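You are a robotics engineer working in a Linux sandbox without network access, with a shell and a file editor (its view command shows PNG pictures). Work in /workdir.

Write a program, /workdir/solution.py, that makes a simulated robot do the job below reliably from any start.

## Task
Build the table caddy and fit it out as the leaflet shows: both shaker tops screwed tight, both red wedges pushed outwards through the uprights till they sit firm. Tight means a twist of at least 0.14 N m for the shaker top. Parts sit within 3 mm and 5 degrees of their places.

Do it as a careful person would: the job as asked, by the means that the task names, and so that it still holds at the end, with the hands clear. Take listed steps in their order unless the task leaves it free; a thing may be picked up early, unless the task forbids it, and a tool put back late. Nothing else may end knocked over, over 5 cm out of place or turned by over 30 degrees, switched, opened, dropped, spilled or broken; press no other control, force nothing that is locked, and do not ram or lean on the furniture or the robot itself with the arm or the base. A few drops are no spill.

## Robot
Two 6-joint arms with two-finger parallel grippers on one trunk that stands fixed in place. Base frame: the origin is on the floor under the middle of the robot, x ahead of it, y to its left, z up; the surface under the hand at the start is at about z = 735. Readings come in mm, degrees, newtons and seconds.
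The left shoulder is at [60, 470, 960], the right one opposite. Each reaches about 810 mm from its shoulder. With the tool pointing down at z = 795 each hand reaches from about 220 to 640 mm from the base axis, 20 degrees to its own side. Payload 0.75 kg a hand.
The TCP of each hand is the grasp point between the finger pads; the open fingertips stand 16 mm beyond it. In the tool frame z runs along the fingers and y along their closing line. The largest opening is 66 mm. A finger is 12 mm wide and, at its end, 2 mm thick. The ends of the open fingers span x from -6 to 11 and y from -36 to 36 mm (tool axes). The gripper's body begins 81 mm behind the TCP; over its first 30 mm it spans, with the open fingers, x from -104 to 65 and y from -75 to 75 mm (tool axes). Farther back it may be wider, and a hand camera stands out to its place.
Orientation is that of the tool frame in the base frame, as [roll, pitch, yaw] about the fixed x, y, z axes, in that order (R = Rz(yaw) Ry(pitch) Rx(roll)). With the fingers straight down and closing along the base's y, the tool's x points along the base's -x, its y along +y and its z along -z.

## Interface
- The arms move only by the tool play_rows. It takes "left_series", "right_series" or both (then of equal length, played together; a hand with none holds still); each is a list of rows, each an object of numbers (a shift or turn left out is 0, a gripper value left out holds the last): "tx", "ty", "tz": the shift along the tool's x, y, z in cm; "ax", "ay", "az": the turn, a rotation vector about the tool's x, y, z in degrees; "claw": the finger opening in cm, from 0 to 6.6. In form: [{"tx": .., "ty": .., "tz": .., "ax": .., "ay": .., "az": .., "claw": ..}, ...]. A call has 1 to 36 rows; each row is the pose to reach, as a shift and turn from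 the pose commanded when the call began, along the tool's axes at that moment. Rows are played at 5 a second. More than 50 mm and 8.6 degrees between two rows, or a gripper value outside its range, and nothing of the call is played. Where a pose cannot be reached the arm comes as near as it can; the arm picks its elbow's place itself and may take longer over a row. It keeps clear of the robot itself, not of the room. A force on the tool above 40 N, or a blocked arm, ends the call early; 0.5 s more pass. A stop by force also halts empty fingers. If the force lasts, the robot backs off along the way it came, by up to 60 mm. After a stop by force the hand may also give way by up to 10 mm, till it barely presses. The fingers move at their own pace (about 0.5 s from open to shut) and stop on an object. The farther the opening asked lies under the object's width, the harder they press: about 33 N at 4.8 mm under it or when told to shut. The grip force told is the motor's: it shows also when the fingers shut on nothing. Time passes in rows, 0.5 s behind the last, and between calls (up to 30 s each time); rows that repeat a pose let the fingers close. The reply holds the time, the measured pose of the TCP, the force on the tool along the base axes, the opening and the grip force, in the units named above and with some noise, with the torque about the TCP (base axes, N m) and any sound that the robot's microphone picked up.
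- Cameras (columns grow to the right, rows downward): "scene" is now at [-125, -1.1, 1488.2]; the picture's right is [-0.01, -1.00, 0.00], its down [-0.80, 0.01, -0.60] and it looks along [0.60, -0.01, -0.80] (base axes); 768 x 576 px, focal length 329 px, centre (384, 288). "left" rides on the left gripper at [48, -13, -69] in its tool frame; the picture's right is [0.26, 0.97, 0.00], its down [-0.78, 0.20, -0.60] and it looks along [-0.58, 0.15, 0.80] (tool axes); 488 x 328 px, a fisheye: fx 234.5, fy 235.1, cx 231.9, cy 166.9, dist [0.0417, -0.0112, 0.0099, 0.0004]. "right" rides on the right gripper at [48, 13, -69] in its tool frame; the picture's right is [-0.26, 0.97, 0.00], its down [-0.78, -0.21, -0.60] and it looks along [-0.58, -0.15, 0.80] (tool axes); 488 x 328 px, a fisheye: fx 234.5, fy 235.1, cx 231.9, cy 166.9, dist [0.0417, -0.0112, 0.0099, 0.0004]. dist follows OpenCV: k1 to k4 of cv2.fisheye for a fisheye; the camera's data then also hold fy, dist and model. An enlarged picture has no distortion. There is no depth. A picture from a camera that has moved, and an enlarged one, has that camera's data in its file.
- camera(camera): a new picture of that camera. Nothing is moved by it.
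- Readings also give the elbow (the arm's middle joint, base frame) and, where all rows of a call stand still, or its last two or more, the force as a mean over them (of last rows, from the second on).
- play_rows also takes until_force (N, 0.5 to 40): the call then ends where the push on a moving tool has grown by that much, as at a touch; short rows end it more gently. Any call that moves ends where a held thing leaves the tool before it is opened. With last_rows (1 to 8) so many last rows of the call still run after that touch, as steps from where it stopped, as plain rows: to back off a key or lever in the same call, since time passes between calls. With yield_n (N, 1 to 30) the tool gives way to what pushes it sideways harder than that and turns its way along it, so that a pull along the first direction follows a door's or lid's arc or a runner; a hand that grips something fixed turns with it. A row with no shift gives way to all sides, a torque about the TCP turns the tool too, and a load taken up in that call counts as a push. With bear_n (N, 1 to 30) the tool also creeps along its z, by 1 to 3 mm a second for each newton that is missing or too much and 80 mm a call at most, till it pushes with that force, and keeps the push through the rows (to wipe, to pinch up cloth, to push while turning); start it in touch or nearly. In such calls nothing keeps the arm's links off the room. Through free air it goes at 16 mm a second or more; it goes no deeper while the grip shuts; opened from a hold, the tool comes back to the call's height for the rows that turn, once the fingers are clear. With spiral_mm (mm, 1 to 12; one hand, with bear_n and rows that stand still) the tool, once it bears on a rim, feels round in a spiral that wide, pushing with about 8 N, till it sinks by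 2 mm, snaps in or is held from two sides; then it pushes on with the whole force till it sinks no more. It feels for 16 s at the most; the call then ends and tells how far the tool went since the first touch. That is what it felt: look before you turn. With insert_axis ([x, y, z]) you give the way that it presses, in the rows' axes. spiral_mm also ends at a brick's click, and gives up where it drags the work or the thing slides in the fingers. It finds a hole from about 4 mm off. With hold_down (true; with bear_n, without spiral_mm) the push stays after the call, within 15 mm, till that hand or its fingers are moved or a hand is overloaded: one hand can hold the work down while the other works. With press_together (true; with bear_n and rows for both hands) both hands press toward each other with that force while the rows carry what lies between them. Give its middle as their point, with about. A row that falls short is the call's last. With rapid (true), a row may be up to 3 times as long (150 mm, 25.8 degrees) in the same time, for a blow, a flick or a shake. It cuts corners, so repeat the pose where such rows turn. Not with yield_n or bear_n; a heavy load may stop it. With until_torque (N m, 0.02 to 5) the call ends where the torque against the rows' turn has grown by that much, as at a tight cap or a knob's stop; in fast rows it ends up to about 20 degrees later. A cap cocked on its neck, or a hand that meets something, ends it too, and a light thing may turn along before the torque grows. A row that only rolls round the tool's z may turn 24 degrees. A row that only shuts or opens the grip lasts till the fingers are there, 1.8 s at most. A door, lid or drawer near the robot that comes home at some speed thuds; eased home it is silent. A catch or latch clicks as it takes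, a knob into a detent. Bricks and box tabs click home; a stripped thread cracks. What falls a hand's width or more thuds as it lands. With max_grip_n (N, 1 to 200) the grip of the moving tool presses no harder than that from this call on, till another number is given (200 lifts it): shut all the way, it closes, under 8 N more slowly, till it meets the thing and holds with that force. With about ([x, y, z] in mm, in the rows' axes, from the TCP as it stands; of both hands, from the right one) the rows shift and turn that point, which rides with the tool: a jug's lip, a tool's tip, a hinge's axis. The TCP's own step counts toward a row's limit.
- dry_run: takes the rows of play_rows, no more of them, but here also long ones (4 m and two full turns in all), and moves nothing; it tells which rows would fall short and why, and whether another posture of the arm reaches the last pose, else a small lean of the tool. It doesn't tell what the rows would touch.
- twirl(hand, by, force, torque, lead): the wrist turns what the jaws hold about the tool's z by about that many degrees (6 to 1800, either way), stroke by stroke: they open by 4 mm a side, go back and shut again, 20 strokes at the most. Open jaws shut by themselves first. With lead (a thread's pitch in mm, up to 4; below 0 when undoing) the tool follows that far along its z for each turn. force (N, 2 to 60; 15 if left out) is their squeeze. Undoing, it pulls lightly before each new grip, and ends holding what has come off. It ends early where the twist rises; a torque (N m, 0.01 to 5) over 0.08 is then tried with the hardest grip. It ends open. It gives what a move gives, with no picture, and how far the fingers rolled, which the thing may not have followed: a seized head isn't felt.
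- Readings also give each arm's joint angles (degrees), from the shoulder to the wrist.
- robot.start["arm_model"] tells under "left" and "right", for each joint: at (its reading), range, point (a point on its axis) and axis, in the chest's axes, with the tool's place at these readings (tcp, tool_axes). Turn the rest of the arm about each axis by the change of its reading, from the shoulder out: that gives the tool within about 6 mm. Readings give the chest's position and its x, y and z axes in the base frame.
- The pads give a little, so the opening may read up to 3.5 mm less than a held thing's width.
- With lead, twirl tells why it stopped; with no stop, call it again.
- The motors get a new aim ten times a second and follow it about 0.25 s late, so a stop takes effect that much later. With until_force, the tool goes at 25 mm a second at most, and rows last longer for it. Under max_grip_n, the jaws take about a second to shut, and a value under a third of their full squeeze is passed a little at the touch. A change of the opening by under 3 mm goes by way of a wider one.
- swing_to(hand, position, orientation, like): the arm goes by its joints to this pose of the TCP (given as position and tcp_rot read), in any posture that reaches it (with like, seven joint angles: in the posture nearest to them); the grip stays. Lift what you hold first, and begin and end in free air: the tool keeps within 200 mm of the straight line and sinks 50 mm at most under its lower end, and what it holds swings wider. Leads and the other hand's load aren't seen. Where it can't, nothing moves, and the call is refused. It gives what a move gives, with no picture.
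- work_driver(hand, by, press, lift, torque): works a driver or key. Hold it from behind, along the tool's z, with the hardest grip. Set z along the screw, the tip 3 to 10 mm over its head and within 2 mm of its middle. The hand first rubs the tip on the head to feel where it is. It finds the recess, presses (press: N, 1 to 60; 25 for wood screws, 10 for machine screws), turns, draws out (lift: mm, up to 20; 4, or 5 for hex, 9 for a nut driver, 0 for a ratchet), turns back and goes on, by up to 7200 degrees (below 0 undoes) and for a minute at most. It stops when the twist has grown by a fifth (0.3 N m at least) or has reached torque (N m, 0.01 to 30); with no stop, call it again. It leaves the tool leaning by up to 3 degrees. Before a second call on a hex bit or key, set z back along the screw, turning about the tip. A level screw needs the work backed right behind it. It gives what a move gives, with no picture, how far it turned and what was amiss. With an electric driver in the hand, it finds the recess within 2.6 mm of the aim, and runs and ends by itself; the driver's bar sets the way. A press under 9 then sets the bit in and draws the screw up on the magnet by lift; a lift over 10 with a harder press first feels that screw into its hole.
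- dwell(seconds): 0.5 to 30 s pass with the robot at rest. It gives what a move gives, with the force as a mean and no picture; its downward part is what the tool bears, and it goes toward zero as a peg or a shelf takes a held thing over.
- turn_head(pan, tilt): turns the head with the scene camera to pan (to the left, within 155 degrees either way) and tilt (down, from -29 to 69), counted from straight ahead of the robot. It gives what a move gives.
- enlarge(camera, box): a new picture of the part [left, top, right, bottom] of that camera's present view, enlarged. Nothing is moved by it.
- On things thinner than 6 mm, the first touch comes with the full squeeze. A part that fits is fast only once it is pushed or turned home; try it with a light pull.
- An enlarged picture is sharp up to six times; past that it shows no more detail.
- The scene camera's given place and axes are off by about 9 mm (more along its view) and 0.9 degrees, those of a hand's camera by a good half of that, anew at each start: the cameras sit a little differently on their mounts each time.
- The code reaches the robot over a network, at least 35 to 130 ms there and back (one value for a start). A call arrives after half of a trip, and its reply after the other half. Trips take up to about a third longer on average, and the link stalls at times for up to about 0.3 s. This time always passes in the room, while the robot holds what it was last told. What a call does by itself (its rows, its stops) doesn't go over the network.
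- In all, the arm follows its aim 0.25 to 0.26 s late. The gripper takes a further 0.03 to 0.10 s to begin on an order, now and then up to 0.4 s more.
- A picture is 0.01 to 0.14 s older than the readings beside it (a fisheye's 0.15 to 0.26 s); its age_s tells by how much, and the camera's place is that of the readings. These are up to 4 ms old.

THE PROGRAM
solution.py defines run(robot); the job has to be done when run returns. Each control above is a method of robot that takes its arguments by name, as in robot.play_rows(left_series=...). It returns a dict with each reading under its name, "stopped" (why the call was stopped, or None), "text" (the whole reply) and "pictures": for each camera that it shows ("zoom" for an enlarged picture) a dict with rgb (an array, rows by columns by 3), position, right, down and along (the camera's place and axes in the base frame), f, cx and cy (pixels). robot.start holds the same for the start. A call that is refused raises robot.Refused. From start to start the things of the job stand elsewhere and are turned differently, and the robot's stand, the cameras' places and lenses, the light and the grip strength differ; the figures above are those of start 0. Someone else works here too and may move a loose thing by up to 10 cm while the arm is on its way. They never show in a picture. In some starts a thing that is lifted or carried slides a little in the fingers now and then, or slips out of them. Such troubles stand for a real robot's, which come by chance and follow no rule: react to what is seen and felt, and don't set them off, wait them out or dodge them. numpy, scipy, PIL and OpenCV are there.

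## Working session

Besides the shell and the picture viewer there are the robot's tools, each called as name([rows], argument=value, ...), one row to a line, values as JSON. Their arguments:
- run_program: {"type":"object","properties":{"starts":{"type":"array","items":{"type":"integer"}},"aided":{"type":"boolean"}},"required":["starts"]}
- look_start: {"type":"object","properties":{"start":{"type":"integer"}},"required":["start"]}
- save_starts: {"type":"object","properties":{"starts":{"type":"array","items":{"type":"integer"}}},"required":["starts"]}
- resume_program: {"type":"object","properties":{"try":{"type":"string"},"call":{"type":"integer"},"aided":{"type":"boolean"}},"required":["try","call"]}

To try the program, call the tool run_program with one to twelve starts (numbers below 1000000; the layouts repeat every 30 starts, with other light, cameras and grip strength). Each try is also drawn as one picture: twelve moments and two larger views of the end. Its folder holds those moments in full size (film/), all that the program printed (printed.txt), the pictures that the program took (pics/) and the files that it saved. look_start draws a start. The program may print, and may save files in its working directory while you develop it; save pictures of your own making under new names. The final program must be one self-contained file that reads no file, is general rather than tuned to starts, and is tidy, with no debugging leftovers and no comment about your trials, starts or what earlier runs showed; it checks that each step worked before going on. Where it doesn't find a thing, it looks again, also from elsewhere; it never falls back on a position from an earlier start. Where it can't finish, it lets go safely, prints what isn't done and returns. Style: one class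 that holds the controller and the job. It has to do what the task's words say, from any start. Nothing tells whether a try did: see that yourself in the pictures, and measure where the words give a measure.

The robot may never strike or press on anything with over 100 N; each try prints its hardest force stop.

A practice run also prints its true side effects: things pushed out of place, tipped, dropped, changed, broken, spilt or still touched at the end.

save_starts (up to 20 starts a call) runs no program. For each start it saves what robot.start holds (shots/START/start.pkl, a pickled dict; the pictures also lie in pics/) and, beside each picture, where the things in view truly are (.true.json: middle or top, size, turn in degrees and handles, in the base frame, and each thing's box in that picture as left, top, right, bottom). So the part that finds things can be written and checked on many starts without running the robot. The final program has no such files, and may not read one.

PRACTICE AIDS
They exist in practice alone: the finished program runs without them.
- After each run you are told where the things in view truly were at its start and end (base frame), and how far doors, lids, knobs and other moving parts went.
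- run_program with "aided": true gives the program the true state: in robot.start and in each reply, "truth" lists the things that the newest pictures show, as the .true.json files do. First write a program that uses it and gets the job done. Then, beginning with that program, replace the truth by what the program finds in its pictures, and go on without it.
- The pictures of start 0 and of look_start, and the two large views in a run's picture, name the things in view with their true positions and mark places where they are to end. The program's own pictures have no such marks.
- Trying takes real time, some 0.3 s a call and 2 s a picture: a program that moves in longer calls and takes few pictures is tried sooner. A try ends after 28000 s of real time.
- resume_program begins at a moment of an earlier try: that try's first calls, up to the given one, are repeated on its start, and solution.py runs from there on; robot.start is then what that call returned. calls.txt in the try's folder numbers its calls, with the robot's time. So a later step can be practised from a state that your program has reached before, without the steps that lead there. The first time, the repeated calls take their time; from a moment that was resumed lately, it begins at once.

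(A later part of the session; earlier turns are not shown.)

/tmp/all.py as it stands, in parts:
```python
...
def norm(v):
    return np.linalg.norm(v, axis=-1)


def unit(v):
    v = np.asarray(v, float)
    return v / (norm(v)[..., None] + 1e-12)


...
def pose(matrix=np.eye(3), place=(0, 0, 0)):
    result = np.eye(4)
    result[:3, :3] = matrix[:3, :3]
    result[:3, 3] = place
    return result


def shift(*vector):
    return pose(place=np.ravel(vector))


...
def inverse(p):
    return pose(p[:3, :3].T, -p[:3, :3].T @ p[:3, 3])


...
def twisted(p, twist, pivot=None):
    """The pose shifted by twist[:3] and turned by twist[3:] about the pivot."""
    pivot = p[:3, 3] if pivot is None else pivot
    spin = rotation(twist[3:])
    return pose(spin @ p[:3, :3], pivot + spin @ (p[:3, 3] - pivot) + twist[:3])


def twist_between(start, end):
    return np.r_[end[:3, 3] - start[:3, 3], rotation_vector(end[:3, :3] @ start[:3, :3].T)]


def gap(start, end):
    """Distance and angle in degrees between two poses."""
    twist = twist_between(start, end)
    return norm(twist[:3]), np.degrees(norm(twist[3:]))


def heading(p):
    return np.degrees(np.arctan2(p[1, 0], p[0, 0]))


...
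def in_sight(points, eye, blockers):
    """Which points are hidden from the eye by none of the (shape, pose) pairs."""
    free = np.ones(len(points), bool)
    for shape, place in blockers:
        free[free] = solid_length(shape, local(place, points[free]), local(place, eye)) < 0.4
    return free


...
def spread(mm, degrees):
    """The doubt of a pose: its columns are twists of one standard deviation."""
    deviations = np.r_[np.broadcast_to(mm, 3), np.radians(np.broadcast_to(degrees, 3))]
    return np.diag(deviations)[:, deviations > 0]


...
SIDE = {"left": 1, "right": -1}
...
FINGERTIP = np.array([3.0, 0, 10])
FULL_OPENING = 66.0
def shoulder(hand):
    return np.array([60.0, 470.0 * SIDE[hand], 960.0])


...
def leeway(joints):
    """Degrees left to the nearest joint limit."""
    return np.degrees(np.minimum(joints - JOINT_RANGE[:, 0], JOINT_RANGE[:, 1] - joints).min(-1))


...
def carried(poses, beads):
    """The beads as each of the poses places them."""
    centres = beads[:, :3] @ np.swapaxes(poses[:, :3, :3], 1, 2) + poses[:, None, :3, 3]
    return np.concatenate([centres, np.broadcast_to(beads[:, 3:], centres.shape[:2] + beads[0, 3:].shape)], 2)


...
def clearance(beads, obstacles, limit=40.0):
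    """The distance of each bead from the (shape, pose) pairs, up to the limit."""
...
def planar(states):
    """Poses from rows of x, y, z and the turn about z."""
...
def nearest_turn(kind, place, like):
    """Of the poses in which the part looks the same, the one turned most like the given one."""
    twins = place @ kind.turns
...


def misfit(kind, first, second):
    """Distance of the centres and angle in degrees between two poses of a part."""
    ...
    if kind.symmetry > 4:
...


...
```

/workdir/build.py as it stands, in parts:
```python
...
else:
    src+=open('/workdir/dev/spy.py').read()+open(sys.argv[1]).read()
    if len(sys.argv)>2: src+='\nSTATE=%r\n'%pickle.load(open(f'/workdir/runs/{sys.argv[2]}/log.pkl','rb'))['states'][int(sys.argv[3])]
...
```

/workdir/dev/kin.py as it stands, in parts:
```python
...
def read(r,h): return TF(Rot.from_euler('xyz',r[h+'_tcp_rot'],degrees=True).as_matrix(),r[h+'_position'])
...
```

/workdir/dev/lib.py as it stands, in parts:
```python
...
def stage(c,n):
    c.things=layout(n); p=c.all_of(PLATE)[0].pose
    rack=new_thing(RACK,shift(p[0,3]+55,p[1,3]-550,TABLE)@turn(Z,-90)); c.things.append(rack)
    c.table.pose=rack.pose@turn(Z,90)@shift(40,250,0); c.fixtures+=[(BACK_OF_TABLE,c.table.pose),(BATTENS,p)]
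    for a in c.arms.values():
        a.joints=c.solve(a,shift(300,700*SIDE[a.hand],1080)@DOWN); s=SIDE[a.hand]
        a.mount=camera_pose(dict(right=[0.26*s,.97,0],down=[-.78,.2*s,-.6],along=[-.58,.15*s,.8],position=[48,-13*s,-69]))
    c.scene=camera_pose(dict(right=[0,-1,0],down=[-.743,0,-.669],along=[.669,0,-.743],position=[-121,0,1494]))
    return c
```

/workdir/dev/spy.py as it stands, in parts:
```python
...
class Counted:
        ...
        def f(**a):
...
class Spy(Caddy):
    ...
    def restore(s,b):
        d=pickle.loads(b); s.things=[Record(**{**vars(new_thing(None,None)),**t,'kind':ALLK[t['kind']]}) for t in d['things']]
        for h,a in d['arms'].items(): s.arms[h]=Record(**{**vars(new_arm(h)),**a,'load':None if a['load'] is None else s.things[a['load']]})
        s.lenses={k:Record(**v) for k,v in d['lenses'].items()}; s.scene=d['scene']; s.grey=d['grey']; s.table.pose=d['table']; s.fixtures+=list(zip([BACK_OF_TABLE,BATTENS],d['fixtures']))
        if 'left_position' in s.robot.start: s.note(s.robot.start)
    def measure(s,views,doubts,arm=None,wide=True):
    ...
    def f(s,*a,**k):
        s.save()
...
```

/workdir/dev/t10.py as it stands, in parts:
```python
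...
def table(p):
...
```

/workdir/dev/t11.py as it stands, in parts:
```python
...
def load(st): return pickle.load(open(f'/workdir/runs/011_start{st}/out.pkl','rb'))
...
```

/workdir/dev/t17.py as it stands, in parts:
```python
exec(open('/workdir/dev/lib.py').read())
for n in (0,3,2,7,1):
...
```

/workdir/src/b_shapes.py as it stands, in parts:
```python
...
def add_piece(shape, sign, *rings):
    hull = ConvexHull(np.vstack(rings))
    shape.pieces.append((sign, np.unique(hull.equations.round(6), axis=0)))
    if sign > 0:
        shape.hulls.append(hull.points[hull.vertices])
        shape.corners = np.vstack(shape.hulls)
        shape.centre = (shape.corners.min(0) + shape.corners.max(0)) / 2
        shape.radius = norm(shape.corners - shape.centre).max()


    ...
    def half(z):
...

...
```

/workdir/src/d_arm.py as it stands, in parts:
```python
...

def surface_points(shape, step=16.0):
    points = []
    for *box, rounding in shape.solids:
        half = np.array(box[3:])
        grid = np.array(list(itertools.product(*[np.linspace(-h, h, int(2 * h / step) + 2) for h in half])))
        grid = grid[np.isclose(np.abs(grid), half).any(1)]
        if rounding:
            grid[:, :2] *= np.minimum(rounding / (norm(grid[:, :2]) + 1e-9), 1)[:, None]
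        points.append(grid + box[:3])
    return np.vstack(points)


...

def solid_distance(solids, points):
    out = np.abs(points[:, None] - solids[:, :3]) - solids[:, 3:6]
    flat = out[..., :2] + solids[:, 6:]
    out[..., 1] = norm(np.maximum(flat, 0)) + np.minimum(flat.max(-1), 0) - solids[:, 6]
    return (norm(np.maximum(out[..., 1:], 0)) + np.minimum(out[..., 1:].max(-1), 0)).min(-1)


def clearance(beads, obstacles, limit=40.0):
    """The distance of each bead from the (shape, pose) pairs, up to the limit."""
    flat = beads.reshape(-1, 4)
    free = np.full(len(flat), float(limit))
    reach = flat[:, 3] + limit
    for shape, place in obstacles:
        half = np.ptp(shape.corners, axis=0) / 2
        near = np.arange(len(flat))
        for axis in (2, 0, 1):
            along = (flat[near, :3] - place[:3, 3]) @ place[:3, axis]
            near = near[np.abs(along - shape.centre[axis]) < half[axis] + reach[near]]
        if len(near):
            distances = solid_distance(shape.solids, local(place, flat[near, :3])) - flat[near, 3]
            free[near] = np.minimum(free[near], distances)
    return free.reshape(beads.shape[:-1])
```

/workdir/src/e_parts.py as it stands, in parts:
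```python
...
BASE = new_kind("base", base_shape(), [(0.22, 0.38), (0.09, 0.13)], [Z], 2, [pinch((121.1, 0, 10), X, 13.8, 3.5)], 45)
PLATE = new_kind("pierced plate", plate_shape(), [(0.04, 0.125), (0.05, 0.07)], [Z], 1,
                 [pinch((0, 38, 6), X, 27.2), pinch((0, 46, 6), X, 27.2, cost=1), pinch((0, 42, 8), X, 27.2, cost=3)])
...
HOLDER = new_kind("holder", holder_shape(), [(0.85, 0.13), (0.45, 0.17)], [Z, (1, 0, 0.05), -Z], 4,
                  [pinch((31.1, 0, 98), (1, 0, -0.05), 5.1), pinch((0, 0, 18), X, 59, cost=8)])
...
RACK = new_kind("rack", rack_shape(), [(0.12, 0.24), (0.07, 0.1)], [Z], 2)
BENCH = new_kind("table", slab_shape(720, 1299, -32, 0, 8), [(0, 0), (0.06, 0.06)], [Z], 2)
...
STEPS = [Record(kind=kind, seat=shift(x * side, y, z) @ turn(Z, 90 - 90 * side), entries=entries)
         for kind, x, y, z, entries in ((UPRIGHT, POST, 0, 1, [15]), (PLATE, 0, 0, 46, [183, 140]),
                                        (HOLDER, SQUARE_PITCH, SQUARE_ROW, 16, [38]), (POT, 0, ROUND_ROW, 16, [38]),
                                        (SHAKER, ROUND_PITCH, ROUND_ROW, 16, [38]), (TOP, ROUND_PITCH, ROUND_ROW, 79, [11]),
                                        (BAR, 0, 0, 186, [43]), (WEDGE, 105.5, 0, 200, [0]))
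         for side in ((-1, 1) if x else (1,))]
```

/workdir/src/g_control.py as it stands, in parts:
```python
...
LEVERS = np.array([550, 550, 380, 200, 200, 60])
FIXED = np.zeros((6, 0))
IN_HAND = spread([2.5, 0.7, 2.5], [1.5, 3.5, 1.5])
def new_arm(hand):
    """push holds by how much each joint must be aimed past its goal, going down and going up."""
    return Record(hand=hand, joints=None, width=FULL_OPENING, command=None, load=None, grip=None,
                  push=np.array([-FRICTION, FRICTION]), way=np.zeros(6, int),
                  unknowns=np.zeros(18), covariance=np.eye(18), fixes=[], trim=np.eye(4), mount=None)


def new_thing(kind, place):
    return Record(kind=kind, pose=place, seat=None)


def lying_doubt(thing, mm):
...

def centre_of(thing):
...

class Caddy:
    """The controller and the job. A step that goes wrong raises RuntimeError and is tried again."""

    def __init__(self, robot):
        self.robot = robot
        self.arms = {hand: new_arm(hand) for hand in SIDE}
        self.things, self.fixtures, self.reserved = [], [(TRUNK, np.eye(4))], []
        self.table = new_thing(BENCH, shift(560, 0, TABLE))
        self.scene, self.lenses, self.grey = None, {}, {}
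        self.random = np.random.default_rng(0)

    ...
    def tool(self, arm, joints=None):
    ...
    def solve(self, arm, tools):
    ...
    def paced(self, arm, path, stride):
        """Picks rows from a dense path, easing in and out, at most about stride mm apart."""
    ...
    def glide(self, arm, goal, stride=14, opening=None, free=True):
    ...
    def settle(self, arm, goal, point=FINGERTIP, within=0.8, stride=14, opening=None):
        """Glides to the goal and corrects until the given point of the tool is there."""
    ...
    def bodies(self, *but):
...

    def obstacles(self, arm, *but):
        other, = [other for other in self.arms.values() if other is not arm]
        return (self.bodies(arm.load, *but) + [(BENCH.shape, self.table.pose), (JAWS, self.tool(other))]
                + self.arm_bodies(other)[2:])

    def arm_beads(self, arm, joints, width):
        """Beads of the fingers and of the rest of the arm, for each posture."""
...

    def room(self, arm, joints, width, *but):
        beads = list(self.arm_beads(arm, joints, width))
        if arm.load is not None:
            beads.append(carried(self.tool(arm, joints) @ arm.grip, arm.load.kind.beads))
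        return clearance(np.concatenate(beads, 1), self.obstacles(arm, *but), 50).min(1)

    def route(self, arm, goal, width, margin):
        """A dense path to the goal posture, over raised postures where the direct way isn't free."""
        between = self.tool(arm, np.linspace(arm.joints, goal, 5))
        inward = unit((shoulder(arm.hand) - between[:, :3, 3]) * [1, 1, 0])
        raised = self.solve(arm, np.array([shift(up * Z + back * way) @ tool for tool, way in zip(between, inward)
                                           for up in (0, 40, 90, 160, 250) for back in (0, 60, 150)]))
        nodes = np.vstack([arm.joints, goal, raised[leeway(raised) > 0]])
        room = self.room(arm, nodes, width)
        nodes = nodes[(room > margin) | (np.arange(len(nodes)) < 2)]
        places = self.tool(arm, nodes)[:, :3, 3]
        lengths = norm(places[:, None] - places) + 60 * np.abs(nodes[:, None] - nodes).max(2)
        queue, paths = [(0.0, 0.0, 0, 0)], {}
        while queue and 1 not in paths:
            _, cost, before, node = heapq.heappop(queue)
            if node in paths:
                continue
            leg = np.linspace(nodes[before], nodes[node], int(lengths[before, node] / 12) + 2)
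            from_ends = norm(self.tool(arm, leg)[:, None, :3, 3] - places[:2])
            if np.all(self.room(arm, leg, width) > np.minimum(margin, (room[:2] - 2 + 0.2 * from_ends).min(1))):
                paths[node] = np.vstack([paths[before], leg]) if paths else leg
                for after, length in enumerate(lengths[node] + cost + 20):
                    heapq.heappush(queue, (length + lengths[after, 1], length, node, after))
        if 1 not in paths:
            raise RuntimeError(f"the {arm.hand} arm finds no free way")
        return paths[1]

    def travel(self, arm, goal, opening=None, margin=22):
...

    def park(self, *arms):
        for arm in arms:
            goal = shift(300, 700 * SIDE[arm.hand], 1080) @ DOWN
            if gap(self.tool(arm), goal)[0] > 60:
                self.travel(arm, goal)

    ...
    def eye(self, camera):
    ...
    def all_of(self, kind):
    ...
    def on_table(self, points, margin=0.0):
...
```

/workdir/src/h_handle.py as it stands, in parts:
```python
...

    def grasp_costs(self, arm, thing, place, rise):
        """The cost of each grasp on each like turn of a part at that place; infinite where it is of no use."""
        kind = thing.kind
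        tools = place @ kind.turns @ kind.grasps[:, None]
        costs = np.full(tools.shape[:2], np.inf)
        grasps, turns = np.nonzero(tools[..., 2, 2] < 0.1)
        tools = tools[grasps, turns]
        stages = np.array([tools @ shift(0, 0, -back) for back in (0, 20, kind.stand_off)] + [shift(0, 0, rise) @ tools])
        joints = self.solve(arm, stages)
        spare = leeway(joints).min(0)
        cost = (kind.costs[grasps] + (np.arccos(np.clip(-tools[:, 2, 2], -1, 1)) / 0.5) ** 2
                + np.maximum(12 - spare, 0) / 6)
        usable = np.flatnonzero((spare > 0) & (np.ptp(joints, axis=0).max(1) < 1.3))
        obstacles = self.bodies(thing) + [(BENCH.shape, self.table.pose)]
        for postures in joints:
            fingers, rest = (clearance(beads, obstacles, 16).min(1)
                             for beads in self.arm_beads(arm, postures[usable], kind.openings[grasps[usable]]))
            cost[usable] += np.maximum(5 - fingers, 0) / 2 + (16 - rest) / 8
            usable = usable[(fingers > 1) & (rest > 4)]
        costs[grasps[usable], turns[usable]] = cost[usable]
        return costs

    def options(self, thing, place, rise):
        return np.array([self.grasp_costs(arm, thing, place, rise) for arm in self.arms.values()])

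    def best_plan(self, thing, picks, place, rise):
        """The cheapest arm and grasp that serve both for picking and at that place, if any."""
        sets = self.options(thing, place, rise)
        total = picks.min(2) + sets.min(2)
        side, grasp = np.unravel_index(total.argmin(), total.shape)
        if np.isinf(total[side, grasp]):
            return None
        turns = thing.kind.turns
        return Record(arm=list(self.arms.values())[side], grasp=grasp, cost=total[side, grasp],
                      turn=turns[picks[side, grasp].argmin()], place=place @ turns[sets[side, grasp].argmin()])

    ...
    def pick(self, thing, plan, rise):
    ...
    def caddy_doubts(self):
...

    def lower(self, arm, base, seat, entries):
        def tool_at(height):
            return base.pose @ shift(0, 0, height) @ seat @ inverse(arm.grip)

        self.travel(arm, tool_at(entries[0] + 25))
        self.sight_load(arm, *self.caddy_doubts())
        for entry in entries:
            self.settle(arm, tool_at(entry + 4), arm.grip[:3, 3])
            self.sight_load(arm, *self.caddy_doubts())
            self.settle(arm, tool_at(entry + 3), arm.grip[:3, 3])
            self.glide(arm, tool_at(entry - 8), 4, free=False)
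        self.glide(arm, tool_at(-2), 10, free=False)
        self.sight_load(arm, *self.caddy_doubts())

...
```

```bash
cd /workdir && python3 - <<'E'
p='src/g_control.py'; s=open(p).read()
s=s.replace("def new_thing(kind, place):\n    return Record(kind=kind, pose=place, seat=None)","def new_thing(kind, place):\n    return Record(kind=kind, pose=place, seat=None)")
s=s.replace("width=FULL_OPENING, command=None","width=FULL_OPENING, opening=FULL_OPENING, command=None")
s=s.replace('''class Caddy:''','''def stretch(points):
    """For each arm, how far these points lie beyond the easy reach of an upright tool."""
    return np.array([np.maximum(norm(points + 210 * Z - shoulder(hand)) - 560, 0) for hand in SIDE])


class Caddy:''')
s=s.replace("        self.scene, self.lenses","        self.base = None\n        self.scene, self.lenses")
open(p,'w').write(s)
p='dev/spy.py'; s=open(p).read()
s=s.replace("        if 'left_position' in s.robot.start","        s.base=(s.all_of(BASE)+[None])[0]\n        if 'left_position' in s.robot.start")
open(p,'w').write(s)
p='dev/lib.py'; s=open(p).read()
s=s.replace("    return c\n","    c.base,=c.all_of(BASE)\n    return c\n")
open(p,'w').write(s)
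p='src/h_handle.py'; s=open(p).read()
s=s.replace("def grasp_costs(self, arm, thing, place, rise):","def grasp_costs(self, arm, thing, place, rise, more):")
s=s.replace("obstacles = self.bodies(thing) + [(BENCH.shape, self.table.pose)]","obstacles = [*self.bodies(thing), *more, (BENCH.shape, self.table.pose)]")
s=s.replace('''    def options(self, thing, place, rise):
        return np.array([self.grasp_costs(arm, thing, place, rise) for arm in self.arms.values()])
''','''    def options(self, thing, place, rise=LIFT, more=()):
        return np.array([self.grasp_costs(arm, thing, place, rise, more) for arm in self.arms.values()])
''')
s=s.replace('''    def best_plan(self, thing, picks, place, rise):
        """The cheapest arm and grasp that serve both for picking and at that place, if any."""
        sets = self.options(thing, place, rise)
''','''    def best_plan(self, thing, picks, place, sets):
        """The cheapest arm and grasp that serve both to pick the part and to set it at that place, if any."""
''')
s=s[:s.index("    def lower(self")]+'''    def lower(self, arm, ground, seat, entries):
        def tool_at(height):
            return ground.pose @ shift(0, 0, height) @ seat @ inverse(arm.grip)

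        others = self.caddy_doubts() if ground is self.base else []
        self.travel(arm, tool_at(max([0, *entries]) + LIFT))
        self.sight_load(arm, *others)
        for entry in entries:
            self.settle(arm, tool_at(entry + 5), arm.grip[:3, 3])
            self.sight_load(arm, *others)
            self.settle(arm, tool_at(entry + 3), arm.grip[:3, 3])
            self.glide(arm, tool_at(entry - 8), 4, free=False)
        self.glide(arm, tool_at(-2), 10, free=False)
        self.sight_load(arm, *others)

    def carry(self, thing, plan, ground, entries=()):
        self.pick(thing, plan, LIFT)
        self.lower(plan.arm, ground, inverse(ground.pose) @ plan.place, entries)
        self.release(plan.arm)

    def seat_options(self, thing, step, station):
        return self.options(thing, station @ step.seat, step.entries[0] + LIFT)

    def spots(self, thing, rest, hands):
        """Free places on the table for a part lying so, the handiest for those pairs of arms first."""
        spots = self.table.pose @ planar(self.random.uniform([-350, -640, 0, 0], [100, 640, 0, 2 * np.pi], (3000, 4))) @ rest
        spots = spots[self.on_table(carried(spots, thing.kind.shape.corners[::3]), 15).all(1)]
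        room = clearance(carried(spots, thing.kind.beads), self.bodies(thing) + self.reserved, 70).min(1)
        centres = spots[:, :3] @ [*thing.kind.shape.centre, 1]
        costs = ((70 - room) / 15 + norm(centres - centre_of(thing)) / 300
                 + 2 * ~in_sight(centres, self.scene[:3, 3], self.bodies(thing) + self.reserved)
                 + sum((stretch(centres)[able].min(0) / 70) ** 2 for able in hands))
        order = [k for k in np.argsort(costs) if room[k] > 22]
        return zip(spots[order], costs[order])

    def set_aside(self, thing, wanted):
        """Moves a part to a free place from which one of the wanted grasps can take it."""
        picks, plans = self.options(thing, thing.pose), []
        if np.isinf(picks).all():
            raise RuntimeError(f"the {thing.kind.name} can't be grasped")
        hands = [np.isfinite(costs).any((1, 2)) for costs in (picks, wanted)]
        for spot, cost in itertools.islice(self.spots(thing, thing.kind.rests[0], hands), 150):
            sets = self.options(thing, spot, more=self.reserved)
            plan, sequel = self.best_plan(thing, picks, spot, sets), self.best_plan(thing, sets, spot, wanted)
            if plan and sequel:
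                plans.append((cost + plan.cost + sequel.cost, plan))
            if len(plans) == 10:
                break
        if not plans:
            raise RuntimeError(f"there is no place to set the {thing.kind.name} down")
        plan = min(plans, key=lambda pair: pair[0])[1]
        self.carry(thing, plan, self.table)
        self.sight(thing, plan.arm)

    # ------------------------------------------------------------ the steps

    def ways_to(self, station):
        """Ways along which the base can slide there, clear of all that has to stay."""
        stay = self.fixtures + [(thing.kind.shape, thing.pose) for kind in (PLATE, RACK) for thing in self.all_of(kind)]
        shares = np.linspace(0, 1, 9)
        for start in sorted(self.base.pose @ BASE.turns, key=lambda start: gap(start, station)[1]):
            twist = twist_between(start, station)
            for late, bow in itertools.product((1, 2.5, 0.4), (0, 30, -30, 60, -60)):
                way = np.array([shift(0, bow * np.sin(np.pi * share), 0)
                                @ twisted(start, twist * share ** np.repeat([max(1 / late, 1), max(late, 1)], 3))
                                for share in shares])
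                room = clearance(carried(way, BASE.beads), stay).min(1)
                if room.min() > min(10, room[0] - 1):
                    yield way

    def drags(self, way):
        """The grasp that takes the base farthest along the way, and the poses that it passes."""
        costs = np.cumsum([self.options(self.base, place, 0) for place in way], 0)
        tools = way[:, None, None] @ BASE.turns @ BASE.grasps[:, None]
        joints = np.stack([self.solve(arm, tools) for arm in self.arms.values()], 1)
        costs[1:][np.maximum.accumulate(np.abs(np.diff(joints, axis=0)).max(-1)) > 1] = np.inf
        count = np.isfinite(costs).any((1, 2, 3)).sum()
        side, grasp, end = np.unravel_index(costs[count - 1].argmin(), costs.shape[1:])
        return Record(arm=list(self.arms.values())[side], grasp=grasp, turn=BASE.turns[end],
                      way=way[:count] @ BASE.turns[end])

    def choose_station(self):
        """A way for the base to where the arms best reach its seats, with the round holes to the robot."""
        stations = self.table.pose @ planar(list(itertools.product(
            range(-255, -190, 15), range(-200, 200, 10), [0], np.radians(range(-120, -65, 10)))))
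        stations = stations[self.on_table(carried(stations, BASE.beads)[..., :3], 2).all(1)]
        costs = 0
        for step in STEPS:
            beyond = stretch((stations @ step.seat @ step.kind.grasps[0])[:, :3] @ [*FINGERTIP, 1])
            own = int(step.kind is not PLATE and step.kind is not HOLDER)
            costs = costs + (np.minimum(beyond[own], beyond[1 - own] + 120) / 60) ** 2 * (4 if step.kind is PLATE else 1)
        plate, = self.all_of(PLATE)
        picks = self.options(plate, plate.pose)
        for station in stations[np.argsort(costs)]:
            for way in itertools.islice(self.ways_to(station), 1):
                if self.best_plan(plate, picks, station, self.options(plate, shift(0, 0, 200) @ station, 70)):
                    return way
        raise RuntimeError("there is no place to build the caddy")

    def make_room(self, way):
        """Sets aside the parts that lie in the base's way, or that the caddy would hem in."""
        self.reserved = [(BASE.shape, place) for place in way] + [(step.kind.shape, way[-1] @ step.seat) for step in STEPS]
        steps = {step.kind.name: step for step in STEPS[3:]}
        while True:
            near = [(clearance(carried(thing.pose[None], thing.kind.beads), self.reserved, 90).min(), thing)
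                    for thing in self.things if thing.kind.name in steps]
            hindering = [thing for room, thing in near if room < 18 or room < 90 and
                         self.options(thing, thing.pose, more=self.reserved).min() > self.options(thing, thing.pose).min() + 5]
            if not hindering:
                return
            thing = min(hindering, key=lambda thing: self.options(thing, thing.pose).min())
            self.set_aside(thing, self.options(thing, shift(0, 0, 130) @ way[-1], 60))

    def drag_base(self, way):
        for _ in range(6):
            misses = [norm(self.base.pose[:3, 3] - place[:3, 3]) + 2.5 * misfit(BASE, self.base.pose, place)[1] for place in way]
            if misses[-1] < 12:
                self.base.pose = nearest_turn(BASE, self.base.pose, way[-1])
                return
            here = min(np.argmin(misses), len(way) - 2)
            self.base.pose = nearest_turn(BASE, self.base.pose, way[here])
            plan = self.drags(np.array([self.base.pose, *way[here + 1:]]))
            if len(plan.way) < 2:
                break
            self.take_hold(self.base, plan)
            arm = plan.arm
            path = self.solve(arm, plan.way @ inverse(arm.grip))
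            self.drive(arm, self.paced(arm, path, 8), free=False)
            self.release(arm)
            self.sight(self.base, None, lying_doubt(self.base, 12))
        raise RuntimeError("the base could not be drawn near")

    def install(self, step):
        things = [thing for thing in self.all_of(step.kind) if thing.seat is None]
        sets = self.seat_options(things[0], step, self.base.pose)
        for attempt in range(2):
            picks = [self.options(thing, thing.pose) for thing in things]
            plans = [(self.best_plan(thing, pick, self.base.pose @ step.seat, sets), thing) for thing, pick in zip(things, picks)]
            if any(plan for plan, _ in plans):
                break
            self.set_aside(things[np.argmin([pick.min() for pick in picks])], sets)
        plan, thing = min([pair for pair in plans if pair[0]], key=lambda pair: pair[0].cost)
        self.carry(thing, plan, self.base, step.entries)
        thing.seat = step.seat
        self.sight(thing, plan.arm, spread(2, 2))
'''
open(p,'w').write(s)
p='src/g_control.py'; s=open(p).read()
s=s.replace("FIXED = np","LIFT = 30\nFIXED = np")
open(p,'w').write(s)
E
cat > dev/fake.py <<'E'
exec(open('/workdir/dev/lib.py').read())
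import traceback
class Fake(Caddy):
    def drive(s,arm,path,opening=None,free=True):
        if opening is not None: arm.width=opening
        s.rows+=len(path); arm.joints=path[-1]
        if arm.load is not None: arm.load.pose=s.tool(arm)@arm.grip
    def set_opening(s,arm,o): arm.width=o if o else s.w
    def sight(s,*a,**k): return True
    def sight_load(s,*a,**k): return True
    def take_hold(s,t,plan):
        s.w=t.kind.widths[plan.grasp]; s.out.append('%s%s%d/%d'%(plan.arm.hand[0].upper(),t.kind.name.split()[-1][:3],plan.grasp//72,plan.grasp%36*10-180)); super().take_hold(t,plan)
    def set_aside(s,*a): s.out.append('*'); super().set_aside(*a)
    def release(s,arm):
        t=arm.load; super().release(arm)
        if t.kind is not BASE: t.pose=shift(0,0,2)@t.pose
for n in eval(sys.argv[1]):
    c=stage(Fake(None),n); c.rows=0; c.out=[]; t0=time.time()
    try:
        way=c.choose_station(); c.out.append('(%d,%d,%d)'%(way[-1][0,3],way[-1][1,3],heading(way[-1])))
        c.make_room(way); c.drag_base(way); c.reserved=c.reserved[len(way):]
        for st in STEPS[:-2]: c.install(st)
    except Exception as e: c.out.append('\n   FAIL %r %s'%(e,[f.name for f in traceback.extract_tb(e.__traceback__)][1:]))
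    print(n,' '.join(c.out).replace('* ','*').replace('0/','' ),c.rows,'%.0fs'%(time.time()-t0),flush=True)
E
export OMP_NUM_THREADS=1; python3 dev/fake.py "range(15)" > /tmp/a.txt & python3 dev/fake.py "range(15,30)" > /tmp/b.txt; wait; cat /tmp/a.txt /tmp/b.txt
```

```text
0 (405,-30,-90) *Rbar0 Rbas10 Rupr1/50 Rupr-10 Lpla-40 Lhol30 
   FAIL RuntimeError('the left arm finds no free way') ['install', 'carry', 'lower', 'travel', 'route'] 549 7s
1 (355,-20,-90) *Rsha0 *Lbar0 *Ltop0 *Rtop20 *Rwed3/20 Lbas0 Rupr1/40 Rupr1/20 Lpla-30 Lhol10 
   FAIL RuntimeError('the left arm finds no free way') ['install', 'carry', 'pick', 'take_hold', 'take_hold', 'travel', 'route'] 928 22s
2 (305,-20,-89) *Rbar2/20 Lbas0 Rupr1/30 Rupr0 Lpla-20 Lhol0 
   FAIL RuntimeError('the left arm finds no free way') ['install', 'carry', 'pick', 'take_hold', 'take_hold', 'travel', 'route'] 520 6s
3 (355,-70,-90) *Rpot0 *Rbar0 Rbas0 Rupr20 Rupr0 Lpla-50 Rhol20 
   FAIL RuntimeError('the right arm finds no free way') ['install', 'carry', 'lower', 'travel', 'route'] 738 14s
4 (355,-20,-90) *Lhol0 *Rbar0 Rbas0 
   FAIL RuntimeError('the right arm finds no free way') ['drag_base', 'take_hold', 'take_hold', 'travel', 'route'] 178 9s
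5 (405,-30,-90) *Rsha0 *Rbar0 Lbas20 Rupr1/50 Rupr-10 Lpla-40 Lhol30 
   FAIL RuntimeError('the left arm finds no free way') ['install', 'carry', 'lower', 'travel', 'route'] 685 11s
6 (355,-20,-90) *Rbar0 Lbas0 Rupr1/40 Rupr-10 Lpla-30 Lhol10 
   FAIL RuntimeError('the left arm finds no free way') ['install', 'carry', 'pick', 'take_hold', 'take_hold', 'travel', 'route'] 575 7s
7 (355,-20,-90) *Rbar0 Lbas0 Rupr1/40 Rupr1/10 Lpla-30 Lhol10 
   FAIL RuntimeError('the left arm finds no free way') ['install', 'carry', 'pick', 'take_hold', 'take_hold', 'travel', 'route'] 520 5s
8 (355,-20,-90) *Lhol0 *Rbar0 *Rtop0 Rbas10 Rupr1/40 Rupr-10 Lpla-30 Lhol10 
   FAIL RuntimeError('the left arm finds no free way') ['install', 'carry', 'pick', 'take_hold', 'take_hold', 'travel', 'route'] 706 12s
9 (355,-20,-90) *Rbar0 Lbas20 Rupr1/40 Rupr0 Lpla-30 Lhol10 
   FAIL RuntimeError('the left arm finds no free way') ['install', 'carry', 'pick', 'take_hold', 'take_hold', 'travel', 'route'] 580 5s
10 (355,-20,-90) *Rwed0 *Rbar0 Lbas0 Rupr1/40 Rupr-10 Lpla-30 Lhol10 
   FAIL RuntimeError('the left arm finds no free way') ['install', 'carry', 'pick', 'take_hold', 'take_hold', 'travel', 'route'] 642 5s
11 (405,20,-90) *Lhol0 *Lbar0 Rbas0 Rupr3/40 Rupr-20 Lpla20 Lhol0 
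   FAIL RuntimeError('the left arm finds no free way') ['install', 'carry', 'pick', 'take_hold', 'take_hold', 'travel', 'route'] 639 11s
12 (355,-20,-89) *Lbar0 Rbas0 Rupr1/40 Rupr-10 Lpla-30 Lhol10 
   FAIL RuntimeError('the left arm finds no free way') ['install', 'carry', 'pick', 'take_hold', 'take_hold', 'travel', 'route'] 548 6s
13 (355,-20,-90) *Lbar0 Rbas10 Rupr1/40 Rupr0 Lpla-30 Lhol10 
   FAIL RuntimeError('the left arm finds no free way') ['install', 'carry', 'pick', 'take_hold', 'take_hold', 'travel', 'route'] 539 6s
14 (355,-20,-90) *Rsha0 *Rbar0 *Rwed0 *Rwed0 Lbas0 Rupr1/40 Rupr-10 Lpla-30 Lhol10 
   FAIL RuntimeError('the left arm finds no free way') ['install', 'carry', 'pick', 'take_hold', 'take_hold', 'travel', 'route'] 872 12s
15 (355,-20,-90) *Lbar0 Lbas0 Rupr1/40 Rupr-10 Lpla-30 Lhol10 
   FAIL RuntimeError('the left arm finds no free way') ['install', 'carry', 'pick', 'take_hold', 'take_hold', 'travel', 'route'] 570 5s
16 (355,-20,-90) *Rbar0 Rbas0 
   FAIL RuntimeError('the right arm finds no free way') ['drag_base', 'take_hold', 'take_hold', 'travel', 'route'] 97 5s
17 (405,-30,-90) *Rbar0 Rbas0 Rupr1/50 Rupr-10 Lpla-40 Lhol30 
   FAIL RuntimeError('the left arm finds no free way') ['install', 'carry', 'lower', 'travel', 'route'] 569 8s
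18 (355,-20,-90) *Rsha0 *Lbar0 *Rwed0 Lbas0 Rupr1/40 Rupr1/10 Lpla-30 Lhol10 
   FAIL RuntimeError('the left arm finds no free way') ['install', 'carry', 'pick', 'take_hold', 'take_hold', 'travel', 'route'] 770 11s
19 (355,-20,-90) *Rsha0 *Lbar0 *Rtop0 Lbas0 Rupr1/40 Rupr1/10 Lpla-30 Lhol10 
   FAIL RuntimeError('the left arm finds no free way') ['install', 'carry', 'pick', 'take_hold', 'take_hold', 'travel', 'route'] 708 14s
20 (405,-30,-90) *Lhol0 *Rbar0 Rbas0 Rupr1/50 Rupr-10 Lpla-40 Lhol30 
   FAIL RuntimeError('the left arm finds no free way') ['install', 'carry', 'lower', 'travel', 'route'] 635 11s
21 (405,-30,-90) *Lhol0 *Lbar20 Rbas10 Rupr1/50 Rupr-10 Lpla-40 Lhol30 
   FAIL RuntimeError('the left arm finds no free way') ['install', 'carry', 'lower', 'travel', 'route'] 638 10s
22 (355,-20,-90) *Rbar0 Lbas0 Rupr1/40 Rupr-10 Lpla-30 Lhol10 
   FAIL RuntimeError('the left arm finds no free way') ['install', 'carry', 'pick', 'take_hold', 'take_hold', 'travel', 'route'] 586 6s
23 (355,-20,-90) *Lbar0 Rbas0 Rupr1/40 Rupr0 Lpla-30 Lhol10 
   FAIL RuntimeError('the left arm finds no free way') ['install', 'carry', 'pick', 'take_hold', 'take_hold', 'travel', 'route'] 532 5s
24 (355,-70,-90) *Rbar0 Rbas0 Rupr20 Rupr0 Lpla-50 Lhol0 
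   FAIL RuntimeError('the left arm finds no free way') ['install', 'carry', 'lower', 'travel', 'route'] 559 8s
25 (355,-20,-90) *Lbar0 *Rtop0 Rbas0 Rupr1/40 Rupr-10 Lpla-30 Lhol10 
   FAIL RuntimeError('the left arm finds no free way') ['install', 'carry', 'pick', 'take_hold', 'take_hold', 'travel', 'route'] 594 9s
26 (355,-20,-90) *Lbar0 *Rtop0 Rbas0 Rupr1/40 Rupr-10 Lpla-30 Lhol10 
   FAIL RuntimeError('the left arm finds no free way') ['install', 'carry', 'pick', 'take_hold', 'take_hold', 'travel', 'route'] 618 11s
27 (355,-20,-90) *Lbar0 *Rtop0 *Rwed2/20 Lbas0 Rupr1/40 Rupr1/10 Lpla-30 Lhol10 
   FAIL RuntimeError('the left arm finds no free way') ['install', 'carry', 'pick', 'take_hold', 'take_hold', 'travel', 'route'] 684 12s
28 (355,-20,-90) *Rbar0 Lbas0 Rupr1/40 Rupr-10 Lpla-30 Lhol10 
   FAIL RuntimeError('the left arm finds no free way') ['install', 'carry', 'pick', 'take_hold', 'take_hold', 'travel', 'route'] 575 6s
29 (355,-19,-90) *Lbar10 Rbas-30 Rbas0 Rupr1/40 Rupr-10 Lpla-30 Lhol10 
   FAIL RuntimeError('the left arm finds no free way') ['install', 'carry', 'pick', 'take_hold', 'take_hold', 'travel', 'route'] 596 7s
```

```bash
cd /workdir && python3 - <<'E'
p='src/g_control.py'; s=open(p).read()
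a=s.index("    def route(self"); b=s.index("    def park(self")
s=s[:a]+'''    def waypoints(self, arm, goal, count):
        """Postures above the direct way to the goal posture, and so many more round its ends."""
        between = self.tool(arm, np.linspace(arm.joints, goal, 5))
        inward = unit((shoulder(arm.hand) - between[:, :3, 3]) * [1, 1, 0])
        tools = [shift(up * Z + back * way) @ tool for tool, way in zip(between, inward)
                 for up in (0, 40, 90, 160, 250) for back in (0, 60, 150)]
        tools += [twisted(shift(0, 0, 70 * size) @ end, size * spread(45, 17) @ self.random.standard_normal(6))
                  for end in between[[0, -1]] for size in self.random.uniform(0.3, 2, count)]
        joints = self.solve(arm, np.array(tools))
        return joints[leeway(joints) > 0]

    def route(self, arm, goal, width, margin, count):
        """The shortest dense path over waypoints that keeps the margin, except near its ends."""
        nodes = np.vstack([arm.joints, goal, self.waypoints(arm, goal, count)])
        room, ends = self.room(arm, nodes[:2], width), self.tool(arm, nodes[:2])[:, :3, 3]

        def free(joints):
            from_ends = norm(self.tool(arm, joints)[:, None, :3, 3] - ends)
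            return self.room(arm, joints, width) > np.minimum(margin, (room - 1.5 + 0.12 * from_ends).min(1))

        nodes = nodes[free(nodes)]
        places = self.tool(arm, nodes)[:, :3, 3]
        lengths = norm(places[:, None] - places) + 60 * np.abs(nodes[:, None] - nodes).max(2)
        queue, paths = [(0.0, 0.0, 0, 0)], {}
        for _ in range(400 + 5 * count):
            while queue and queue[0][3] in paths:
                heapq.heappop(queue)
            if not queue or 1 in paths:
                break
            _, cost, before, node = heapq.heappop(queue)
            leg = np.linspace(nodes[before], nodes[node], int(lengths[before, node] / 12) + 2)
            if free(leg).all():
                paths[node] = np.vstack([paths[before], leg]) if paths else leg
                for after, length in enumerate(lengths[node] + cost + 30):
                    heapq.heappush(queue, (length + 1.6 * lengths[after, 1], length, node, after))
        return paths.get(1)

    def travel(self, arm, goal, opening=None, margin=24):
        arm.trim = np.eye(4)
        for share, count in ((1, 0), (1, 60), (0.7, 150), (0.4, 300)):
            path = self.route(arm, self.solve(arm, goal), max(arm.width, opening or 0), share * margin, count)
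            if path is not None:
                self.drive(arm, self.paced(arm, path, 24 if arm.load is not None else 36), opening)
                return
        raise RuntimeError(f"the {arm.hand} arm finds no free way")

'''+s[b:]
open(p,'w').write(s)
p='dev/fake.py'; s=open(p).read()
s=s.replace("    def release(s","    def route(s,*a):\n        r=super().route(*a)\n        if r is None: s.out.append('!')\n        return r\n    def release(s")
open(p,'w').write(s)
E
export OMP_NUM_THREADS=1; time (python3 dev/fake.py "0,1,2,3" > /tmp/a.txt & python3 dev/fake.py "4,7,16,24" > /tmp/b.txt; wait); cat /tmp/a.txt /tmp/b.txt
```

```text
0 (405,-30,-90) *Rbar0 Rbas10 Rupr1/50 Rupr-10 Lpla-40 Lhol30 ! Lhol-30 ! ! Rpot0 Rsha10 Rsha10 Rtop10 Rtop0 Rbar10 1412 26s
1 (355,-20,-90) *Rsha0 *Lbar0 *Ltop0 *Rtop20 *Rwed3/20 Lbas0 Rupr1/40 Rupr1/20 Lpla-30 Lhol10 ! ! Lhol-20 ! Rpot0 Rsha0 Rsha0 Rtop0 Ltop10 Lbar10 1861 37s
2 (305,-20,-89) *Rbar2/20 Lbas0 Rupr1/30 Rupr0 Lpla-20 Lhol0 ! ! ! ! 
   FAIL RuntimeError('the left arm finds no free way') ['install', 'carry', 'pick', 'take_hold', 'take_hold', 'travel'] 522 18s
3 (355,-70,-90) *Rpot0 *Rbar0 Rbas0 Rupr20 Rupr0 Lpla-50 Rhol20 ! Lhol-30 ! ! ! Rpot0 Rsha0 Rsha10 Rtop0 Rtop0 Rbar0 1712 51s
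4 (355,-20,-90) *Lhol0 *Rbar0 Rbas0 ! Rupr1/40 Rupr0 Lpla-30 Lhol10 ! ! Lhol-20 ! Rpot0 Rsha0 Rsha0 Rtop0 Rtop10 Rbar10 1619 25s
7 (355,-20,-90) *Rbar0 Lbas0 Rupr1/40 Rupr1/10 Lpla-30 Lhol10 ! ! Lhol-20 ! Rpot0 Rsha0 Rsha0 Rtop0 Rtop10 Rbar10 1343 20s
16 (355,-20,-90) *Rbar0 Rbas0 ! Rupr1/40 Rupr-10 Lpla-30 Lhol10 ! ! Lhol-20 ! ! Rpot0 Rsha0 Rsha20 Rtop10 Rtop20 Rbar10 1477 28s
24 (355,-70,-90) *Rbar0 Rbas0 Rupr20 Rupr0 Lpla-50 Lhol0 ! Lhol-30 ! ! Rpot-10 Rsha0 Rsha20 Rtop0 Rtop20 Rbar0 1466 31s
real	2m12.318s
user	3m54.439s
sys	0m0.785s
```

```bash
cd /workdir && python3 - <<'E'
p='src/g_control.py'; s=open(p).read()
s=s.replace('''        tools = [shift(up * Z + back * way) @ tool for tool, way in zip(between, inward)
                 for up in (0, 40, 90, 160, 250) for back in (0, 60, 150)]
''','''        tools = [twisted(tool, np.r_[up * Z + back * way, slant * np.cross(Z, way)]) for tool, way in zip(between, inward)
                 for up in (0, 45, 100, 160, 230) for back, slant in ((0, 0), (0, 0.25), (0, 0.55), (70, 0), (150, 0.2))]
''')
open(p,'w').write(s)
E
export OMP_NUM_THREADS=1; time (python3 dev/fake.py "0,2,3" > /tmp/a.txt & python3 -m cProfile -s cumtime dev/fake.py "4,24" |head -32 > /tmp/b.txt; wait); cat /tmp/a.txt /tmp/b.txt
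```

```text
0 (405,-30,-90) *Rbar0 Rbas10 Rupr1/50 Rupr-10 Lpla-40 Lhol30 Lhol-30 ! ! Rpot0 Rsha10 Rsha10 Rtop10 Rtop0 ! ! ! ! 
   FAIL RuntimeError('the right arm finds no free way') ['install', 'carry', 'lower', 'travel'] 1272 48s
2 (305,-20,-89) *Rbar2/20 Lbas0 Rupr1/30 Rupr0 Lpla-20 Lhol0 ! ! ! ! 
   FAIL RuntimeError('the left arm finds no free way') ['install', 'carry', 'pick', 'take_hold', 'take_hold', 'travel'] 522 19s
3 (355,-70,-90) *Rpot0 *Rbar0 Rbas0 Rupr20 Rupr0 Lpla-50 Rhol20 Lhol-30 ! ! Rpot0 Rsha0 Rsha10 Rtop0 Rtop0 ! ! ! Rbar0 1705 61s
4 (355,-20,-90) *Lhol0 *Rbar0 Rbas0 ! Rupr1/40 Rupr0 Lpla-30 Lhol10 ! Lhol-20 ! Rpot0 Rsha0 Rsha0 Rtop0 Rtop10 ! Rbar10 ! 1610 43s
24 (355,-70,-90) *Rbar0 Rbas0 Rupr20 Rupr0 Lpla-50 Lhol0 Lhol-30 ! Rpot-10 Rsha0 Rsha20 Rtop0 Rtop20 Rbar0 1490 30s
         17172179 function calls (17157512 primitive calls) in 73.006 seconds

   Ordered by: cumulative time

   ncalls  tottime  percall  cumtime  percall filename:lineno(function)
    379/1    0.005    0.000   73.007   73.007 {built-in method builtins.exec}
        1    0.000    0.000   73.007   73.007 fake.py:1(<module>)
    12626   37.787    0.003   58.672    0.005 all.py:786(clearance)
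       57    0.001    0.000   56.455    0.990 all.py:1215(travel)
       63    0.006    0.000   56.399    0.895 fake.py:14(route)
       63    0.139    0.002   56.393    0.895 all.py:1189(route)
       22    0.001    0.000   56.226    2.556 all.py:1672(install)
     9852    0.115    0.000   55.174    0.006 all.py:1194(free)
       25    0.000    0.000   53.993    2.160 all.py:1555(carry)
     9915    0.122    0.000   53.586    0.005 all.py:1172(room)
       25    0.001    0.000   29.064    1.163 all.py:1540(lower)
       27    0.001    0.000   27.598    1.022 fake.py:11(take_hold)
       27    0.001    0.000   27.597    1.022 all.py:1498(take_hold)
       25    0.000    0.000   24.900    0.996 all.py:1525(pick)
    51807    4.714    0.000   18.024    0.000 all.py:779(solid_distance)
   886411   13.874    0.000   13.874    0.000 {method 'reduce' of 'numpy.ufunc' objects}
        2    0.000    0.000   11.527    5.764 all.py:1639(make_room)
        3    0.000    0.000    9.680    3.227 fake.py:13(set_aside)
        3    0.000    0.000    9.680    3.227 all.py:1575(set_aside)
      136    0.002    0.000    8.825    0.065 all.py:1473(options)
      272    0.070    0.000    8.823    0.032 all.py:1451(grasp_costs)
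   104997    0.046    0.000    8.041    0.000 {method 'max' of 'numpy.ndarray' objects}
   105073    0.027    0.000    7.995    0.000 _methods.py:41(_amax)
     3264    0.003    0.000    7.561    0.002 all.py:1466(<genexpr>)
    66958    3.169    0.000    6.269    0.000 all.py:630(links)
real	2m8.285s
user	3m19.903s
sys	0m0.571s
```

```bash
cd /workdir && python3 - <<'E'
p='src/d_arm.py'; s=open(p).read()
a=s.index("def solid_distance(")
s=s[:a]+'''def solid_distance(solids, points):
    x, y, z = np.abs(points.T[:, None] - solids.T[:3, :, None]) - solids.T[3:6, :, None]
    rounding = solids[:, 6:]

    def corner(a, b):
        return np.sqrt(np.maximum(a, 0) ** 2 + np.maximum(b, 0) ** 2) + np.minimum(np.maximum(a, b), 0)

    return corner(corner(x + rounding, y + rounding) - rounding, z).min(0)


def clearance(beads, obstacles, limit=40.0):
    """The distance of each bead from the (shape, pose) pairs, up to the limit."""
    flat = np.ascontiguousarray(beads.reshape(-1, 4).T)
    free = np.full(flat.shape[1], float(limit))
    reach = flat[3] + limit
    for shape, place in obstacles:
        along = place[:3, :3].T @ flat[:3]
        along -= (place[:3, 3] @ place[:3, :3] + shape.centre)[:, None]
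        near = np.flatnonzero((np.abs(along) - shape.half[:, None]).max(0) < reach)
        if len(near):
            distances = solid_distance(shape.solids, along[:, near].T + shape.centre) - flat[3, near]
            free[near] = np.minimum(free[near], distances)
    return free.reshape(beads.shape[:-1])


'''
s=s.replace("def surface_points(shape, step=16.0):","def surface_points(shape, step=22.0):")
open(p,'w').write(s)
p='src/b_shapes.py'; s=open(p).read()
s=s.replace('''        shape.radius = norm''','''        shape.half = shape.corners.max(0) - shape.centre
        shape.radius = norm''')
open(p,'w').write(s)
p='src/g_control.py'; s=open(p).read()
a=s.index("    def room(self"); b=s.index("    def park(self")
s=s[:a]+'''    def room(self, arm, joints, width, limit=50):
        """For each posture, how far the arm and its load stay from everything else."""
        beads = list(self.arm_beads(arm, joints, width))
        if arm.load is not None:
            beads.append(carried(self.tool(arm, joints) @ arm.grip, arm.load.kind.beads))
        return clearance(np.concatenate(beads, 1), self.obstacles(arm), limit).min(1)

    def way_out(self, arm, joints, width, margin):
        """Small steps from a posture up and away from what is near."""
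        steps = [joints]
        while len(steps) < 16:
            twists = self.random.standard_normal((60, 6)) @ spread(7, 3) + [0, 0, 5, 0, 0, 0]
            tools = np.array([twisted(self.tool(arm, steps[-1]), twist) for twist in twists])
            joints = self.solve(arm, tools)
            room = self.room(arm, joints, width, margin + 14)
            best = np.argmax(room + 0.15 * twists[:, 2] + 0.3 * np.minimum(leeway(joints), 10) - 99 * (leeway(joints) < 0))
            steps.append(joints[best])
            if room[best] > margin + 12:
                break
        return steps[1:]

    def waypoints(self, arm, goal):
        """Postures above the direct way to the goal posture."""
        between = self.tool(arm, np.linspace(arm.joints, goal, 5))
        inward = unit((shoulder(arm.hand) - between[:, :3, 3]) * [1, 1, 0])
        return self.solve(arm, np.array([
            twisted(tool, np.r_[up * Z + back * way, slant * np.cross(Z, way)]) for tool, way in zip(between, inward)
            for up in (0, 45, 100, 160, 230) for back, slant in ((0, 0), (0, 0.3), (70, 0), (150, 0.2))]))

    def route(self, arm, goal, width, margin):
        """A short, dense path to the goal posture that keeps the margin, except near its ends."""
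        nodes = np.vstack([*[self.way_out(arm, end, width, margin) for end in (arm.joints, goal)], self.waypoints(arm, goal)])
        nodes = np.vstack([arm.joints, goal, nodes[leeway(nodes) > 0]])
        room, ends = self.room(arm, nodes[:2], width), self.tool(arm, nodes[:2])[:, :3, 3]

        def free(joints):
            from_ends = norm(self.tool(arm, joints)[:, None, :3, 3] - ends)
            return self.room(arm, joints, width, margin + 1) > np.minimum(margin, (room - 2 + 0.1 * from_ends).min(1))

        nodes = nodes[free(nodes)]
        places = self.tool(arm, nodes)[:, :3, 3]
        lengths = norm(places[:, None] - places) + 60 * np.abs(nodes[:, None] - nodes).max(2)
        queue, paths = [(0.0, 0.0, 0, 0)], {}
        while queue and 1 not in paths:
            _, cost, before, node = heapq.heappop(queue)
            leg = np.linspace(nodes[before], nodes[node], int(lengths[before, node] / 12) + 2)
            if node not in paths and free(leg[::4]).all() and free(leg).all():
                paths[node] = np.vstack([paths[before], leg]) if paths else leg
                for after, length in enumerate(lengths[node] + cost + 30):
                    heapq.heappush(queue, (length + 1.6 * lengths[after, 1], length, node, after))
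        return paths.get(1)

    def travel(self, arm, goal, opening=None, margin=24):
        arm.trim = np.eye(4)
        for share in (1, 0.8, 0.6, 0.4, 0.3):
            path = self.route(arm, self.solve(arm, goal), max(arm.width, opening or 0), share * margin)
            if path is not None:
                self.drive(arm, self.paced(arm, path, 24 if arm.load is not None else 36), opening)
                return
        raise RuntimeError(f"the {arm.hand} arm finds no free way")

'''+s[b:]
s=s.replace("def obstacles(self, arm, *but):","def obstacles(self, arm):").replace("self.bodies(arm.load, *but)","self.bodies(arm.load)")
open(p,'w').write(s)
E
export OMP_NUM_THREADS=1; time (python3 dev/fake.py "0,2,3" > /tmp/a.txt & python3 -m cProfile -s cumtime dev/fake.py "4,24" |head -32 > /tmp/b.txt; wait); cat /tmp/a.txt /tmp/b.txt
```

```text
0 (405,-30,-90) *Rbar0 Rbas10 Rupr1/50 Rupr-10 Lpla-40 Lhol30 Lhol-30 Rpot0 Rsha10 Rsha10 Rtop10 Rtop0 Rbar10 1430 6s
2 (305,-20,-89) *Rbar2/20 Lbas0 Rupr1/30 Rupr0 Lpla-20 Lhol0 ! ! Lhol-20 Rpot0 Rsha0 Rsha10 Rtop0 Rtop10 Rbar0 1390 7s
3 (355,-70,-90) *Rbar0 Rbas0 Rupr20 Rupr0 Lpla-50 Rhol20 Lhol-30 Rpot0 Rsha0 Rsha10 Rtop0 Rtop0 Rbar0 1522 7s
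4 (355,-20,-90) *Lhol0 *Rbar0 Rbas0 Rupr1/40 Rupr0 Lpla-30 Lhol10 Lhol-20 Rpot0 Rsha0 Rsha0 Rtop0 Rtop10 Rbar10 1599 9s
24 (355,-70,-90) *Rbar0 Rbas0 Rupr20 Rupr0 Lpla-50 Lhol0 Lhol-30 Rpot-10 Rsha0 Rsha20 Rtop0 Rtop20 Rbar0 1478 8s
         14939196 function calls (14924533 primitive calls) in 17.030 seconds

   Ordered by: cumulative time

   ncalls  tottime  percall  cumtime  percall filename:lineno(function)
    379/1    0.005    0.000   17.034   17.034 {built-in method builtins.exec}
        1    0.000    0.000   17.034   17.034 fake.py:1(<module>)
       22    0.001    0.000   12.773    0.581 all.py:1683(install)
       57    0.000    0.000   12.209    0.214 all.py:1226(travel)
       57    0.002    0.000   12.158    0.213 fake.py:14(route)
       57    0.063    0.001   12.156    0.213 all.py:1203(route)
       25    0.000    0.000   12.124    0.485 all.py:1566(carry)
     6996    0.064    0.000   10.043    0.001 all.py:1209(free)
     7192    0.052    0.000    9.373    0.001 all.py:1174(room)
       27    0.001    0.000    7.197    0.267 fake.py:11(take_hold)
       27    0.001    0.000    7.196    0.267 all.py:1509(take_hold)
       25    0.000    0.000    6.875    0.275 all.py:1536(pick)
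     9903    3.532    0.000    6.206    0.001 all.py:790(clearance)
       25    0.001    0.000    5.219    0.209 all.py:1551(lower)
    57869    2.494    0.000    5.151    0.000 all.py:631(links)
    41659    0.236    0.000    4.941    0.000 all.py:1063(tool)
     8280    0.069    0.000    3.166    0.000 all.py:1167(arm_beads)
      136    0.001    0.000    2.925    0.022 all.py:1484(options)
      272    0.061    0.000    2.923    0.011 all.py:1462(grasp_costs)
        2    0.000    0.000    2.757    1.378 all.py:1650(make_room)
     7192    0.027    0.000    2.632    0.000 all.py:1162(obstacles)
   484851    0.379    0.000    2.544    0.000 all.py:47(shift)
        3    0.000    0.000    2.121    0.707 fake.py:13(set_aside)
        3    0.000    0.000    2.121    0.707 all.py:1586(set_aside)
   627558    0.769    0.000    1.835    0.000 all.py:40(pose)
real	0m20.300s
user	0m37.020s
sys	0m0.204s
```

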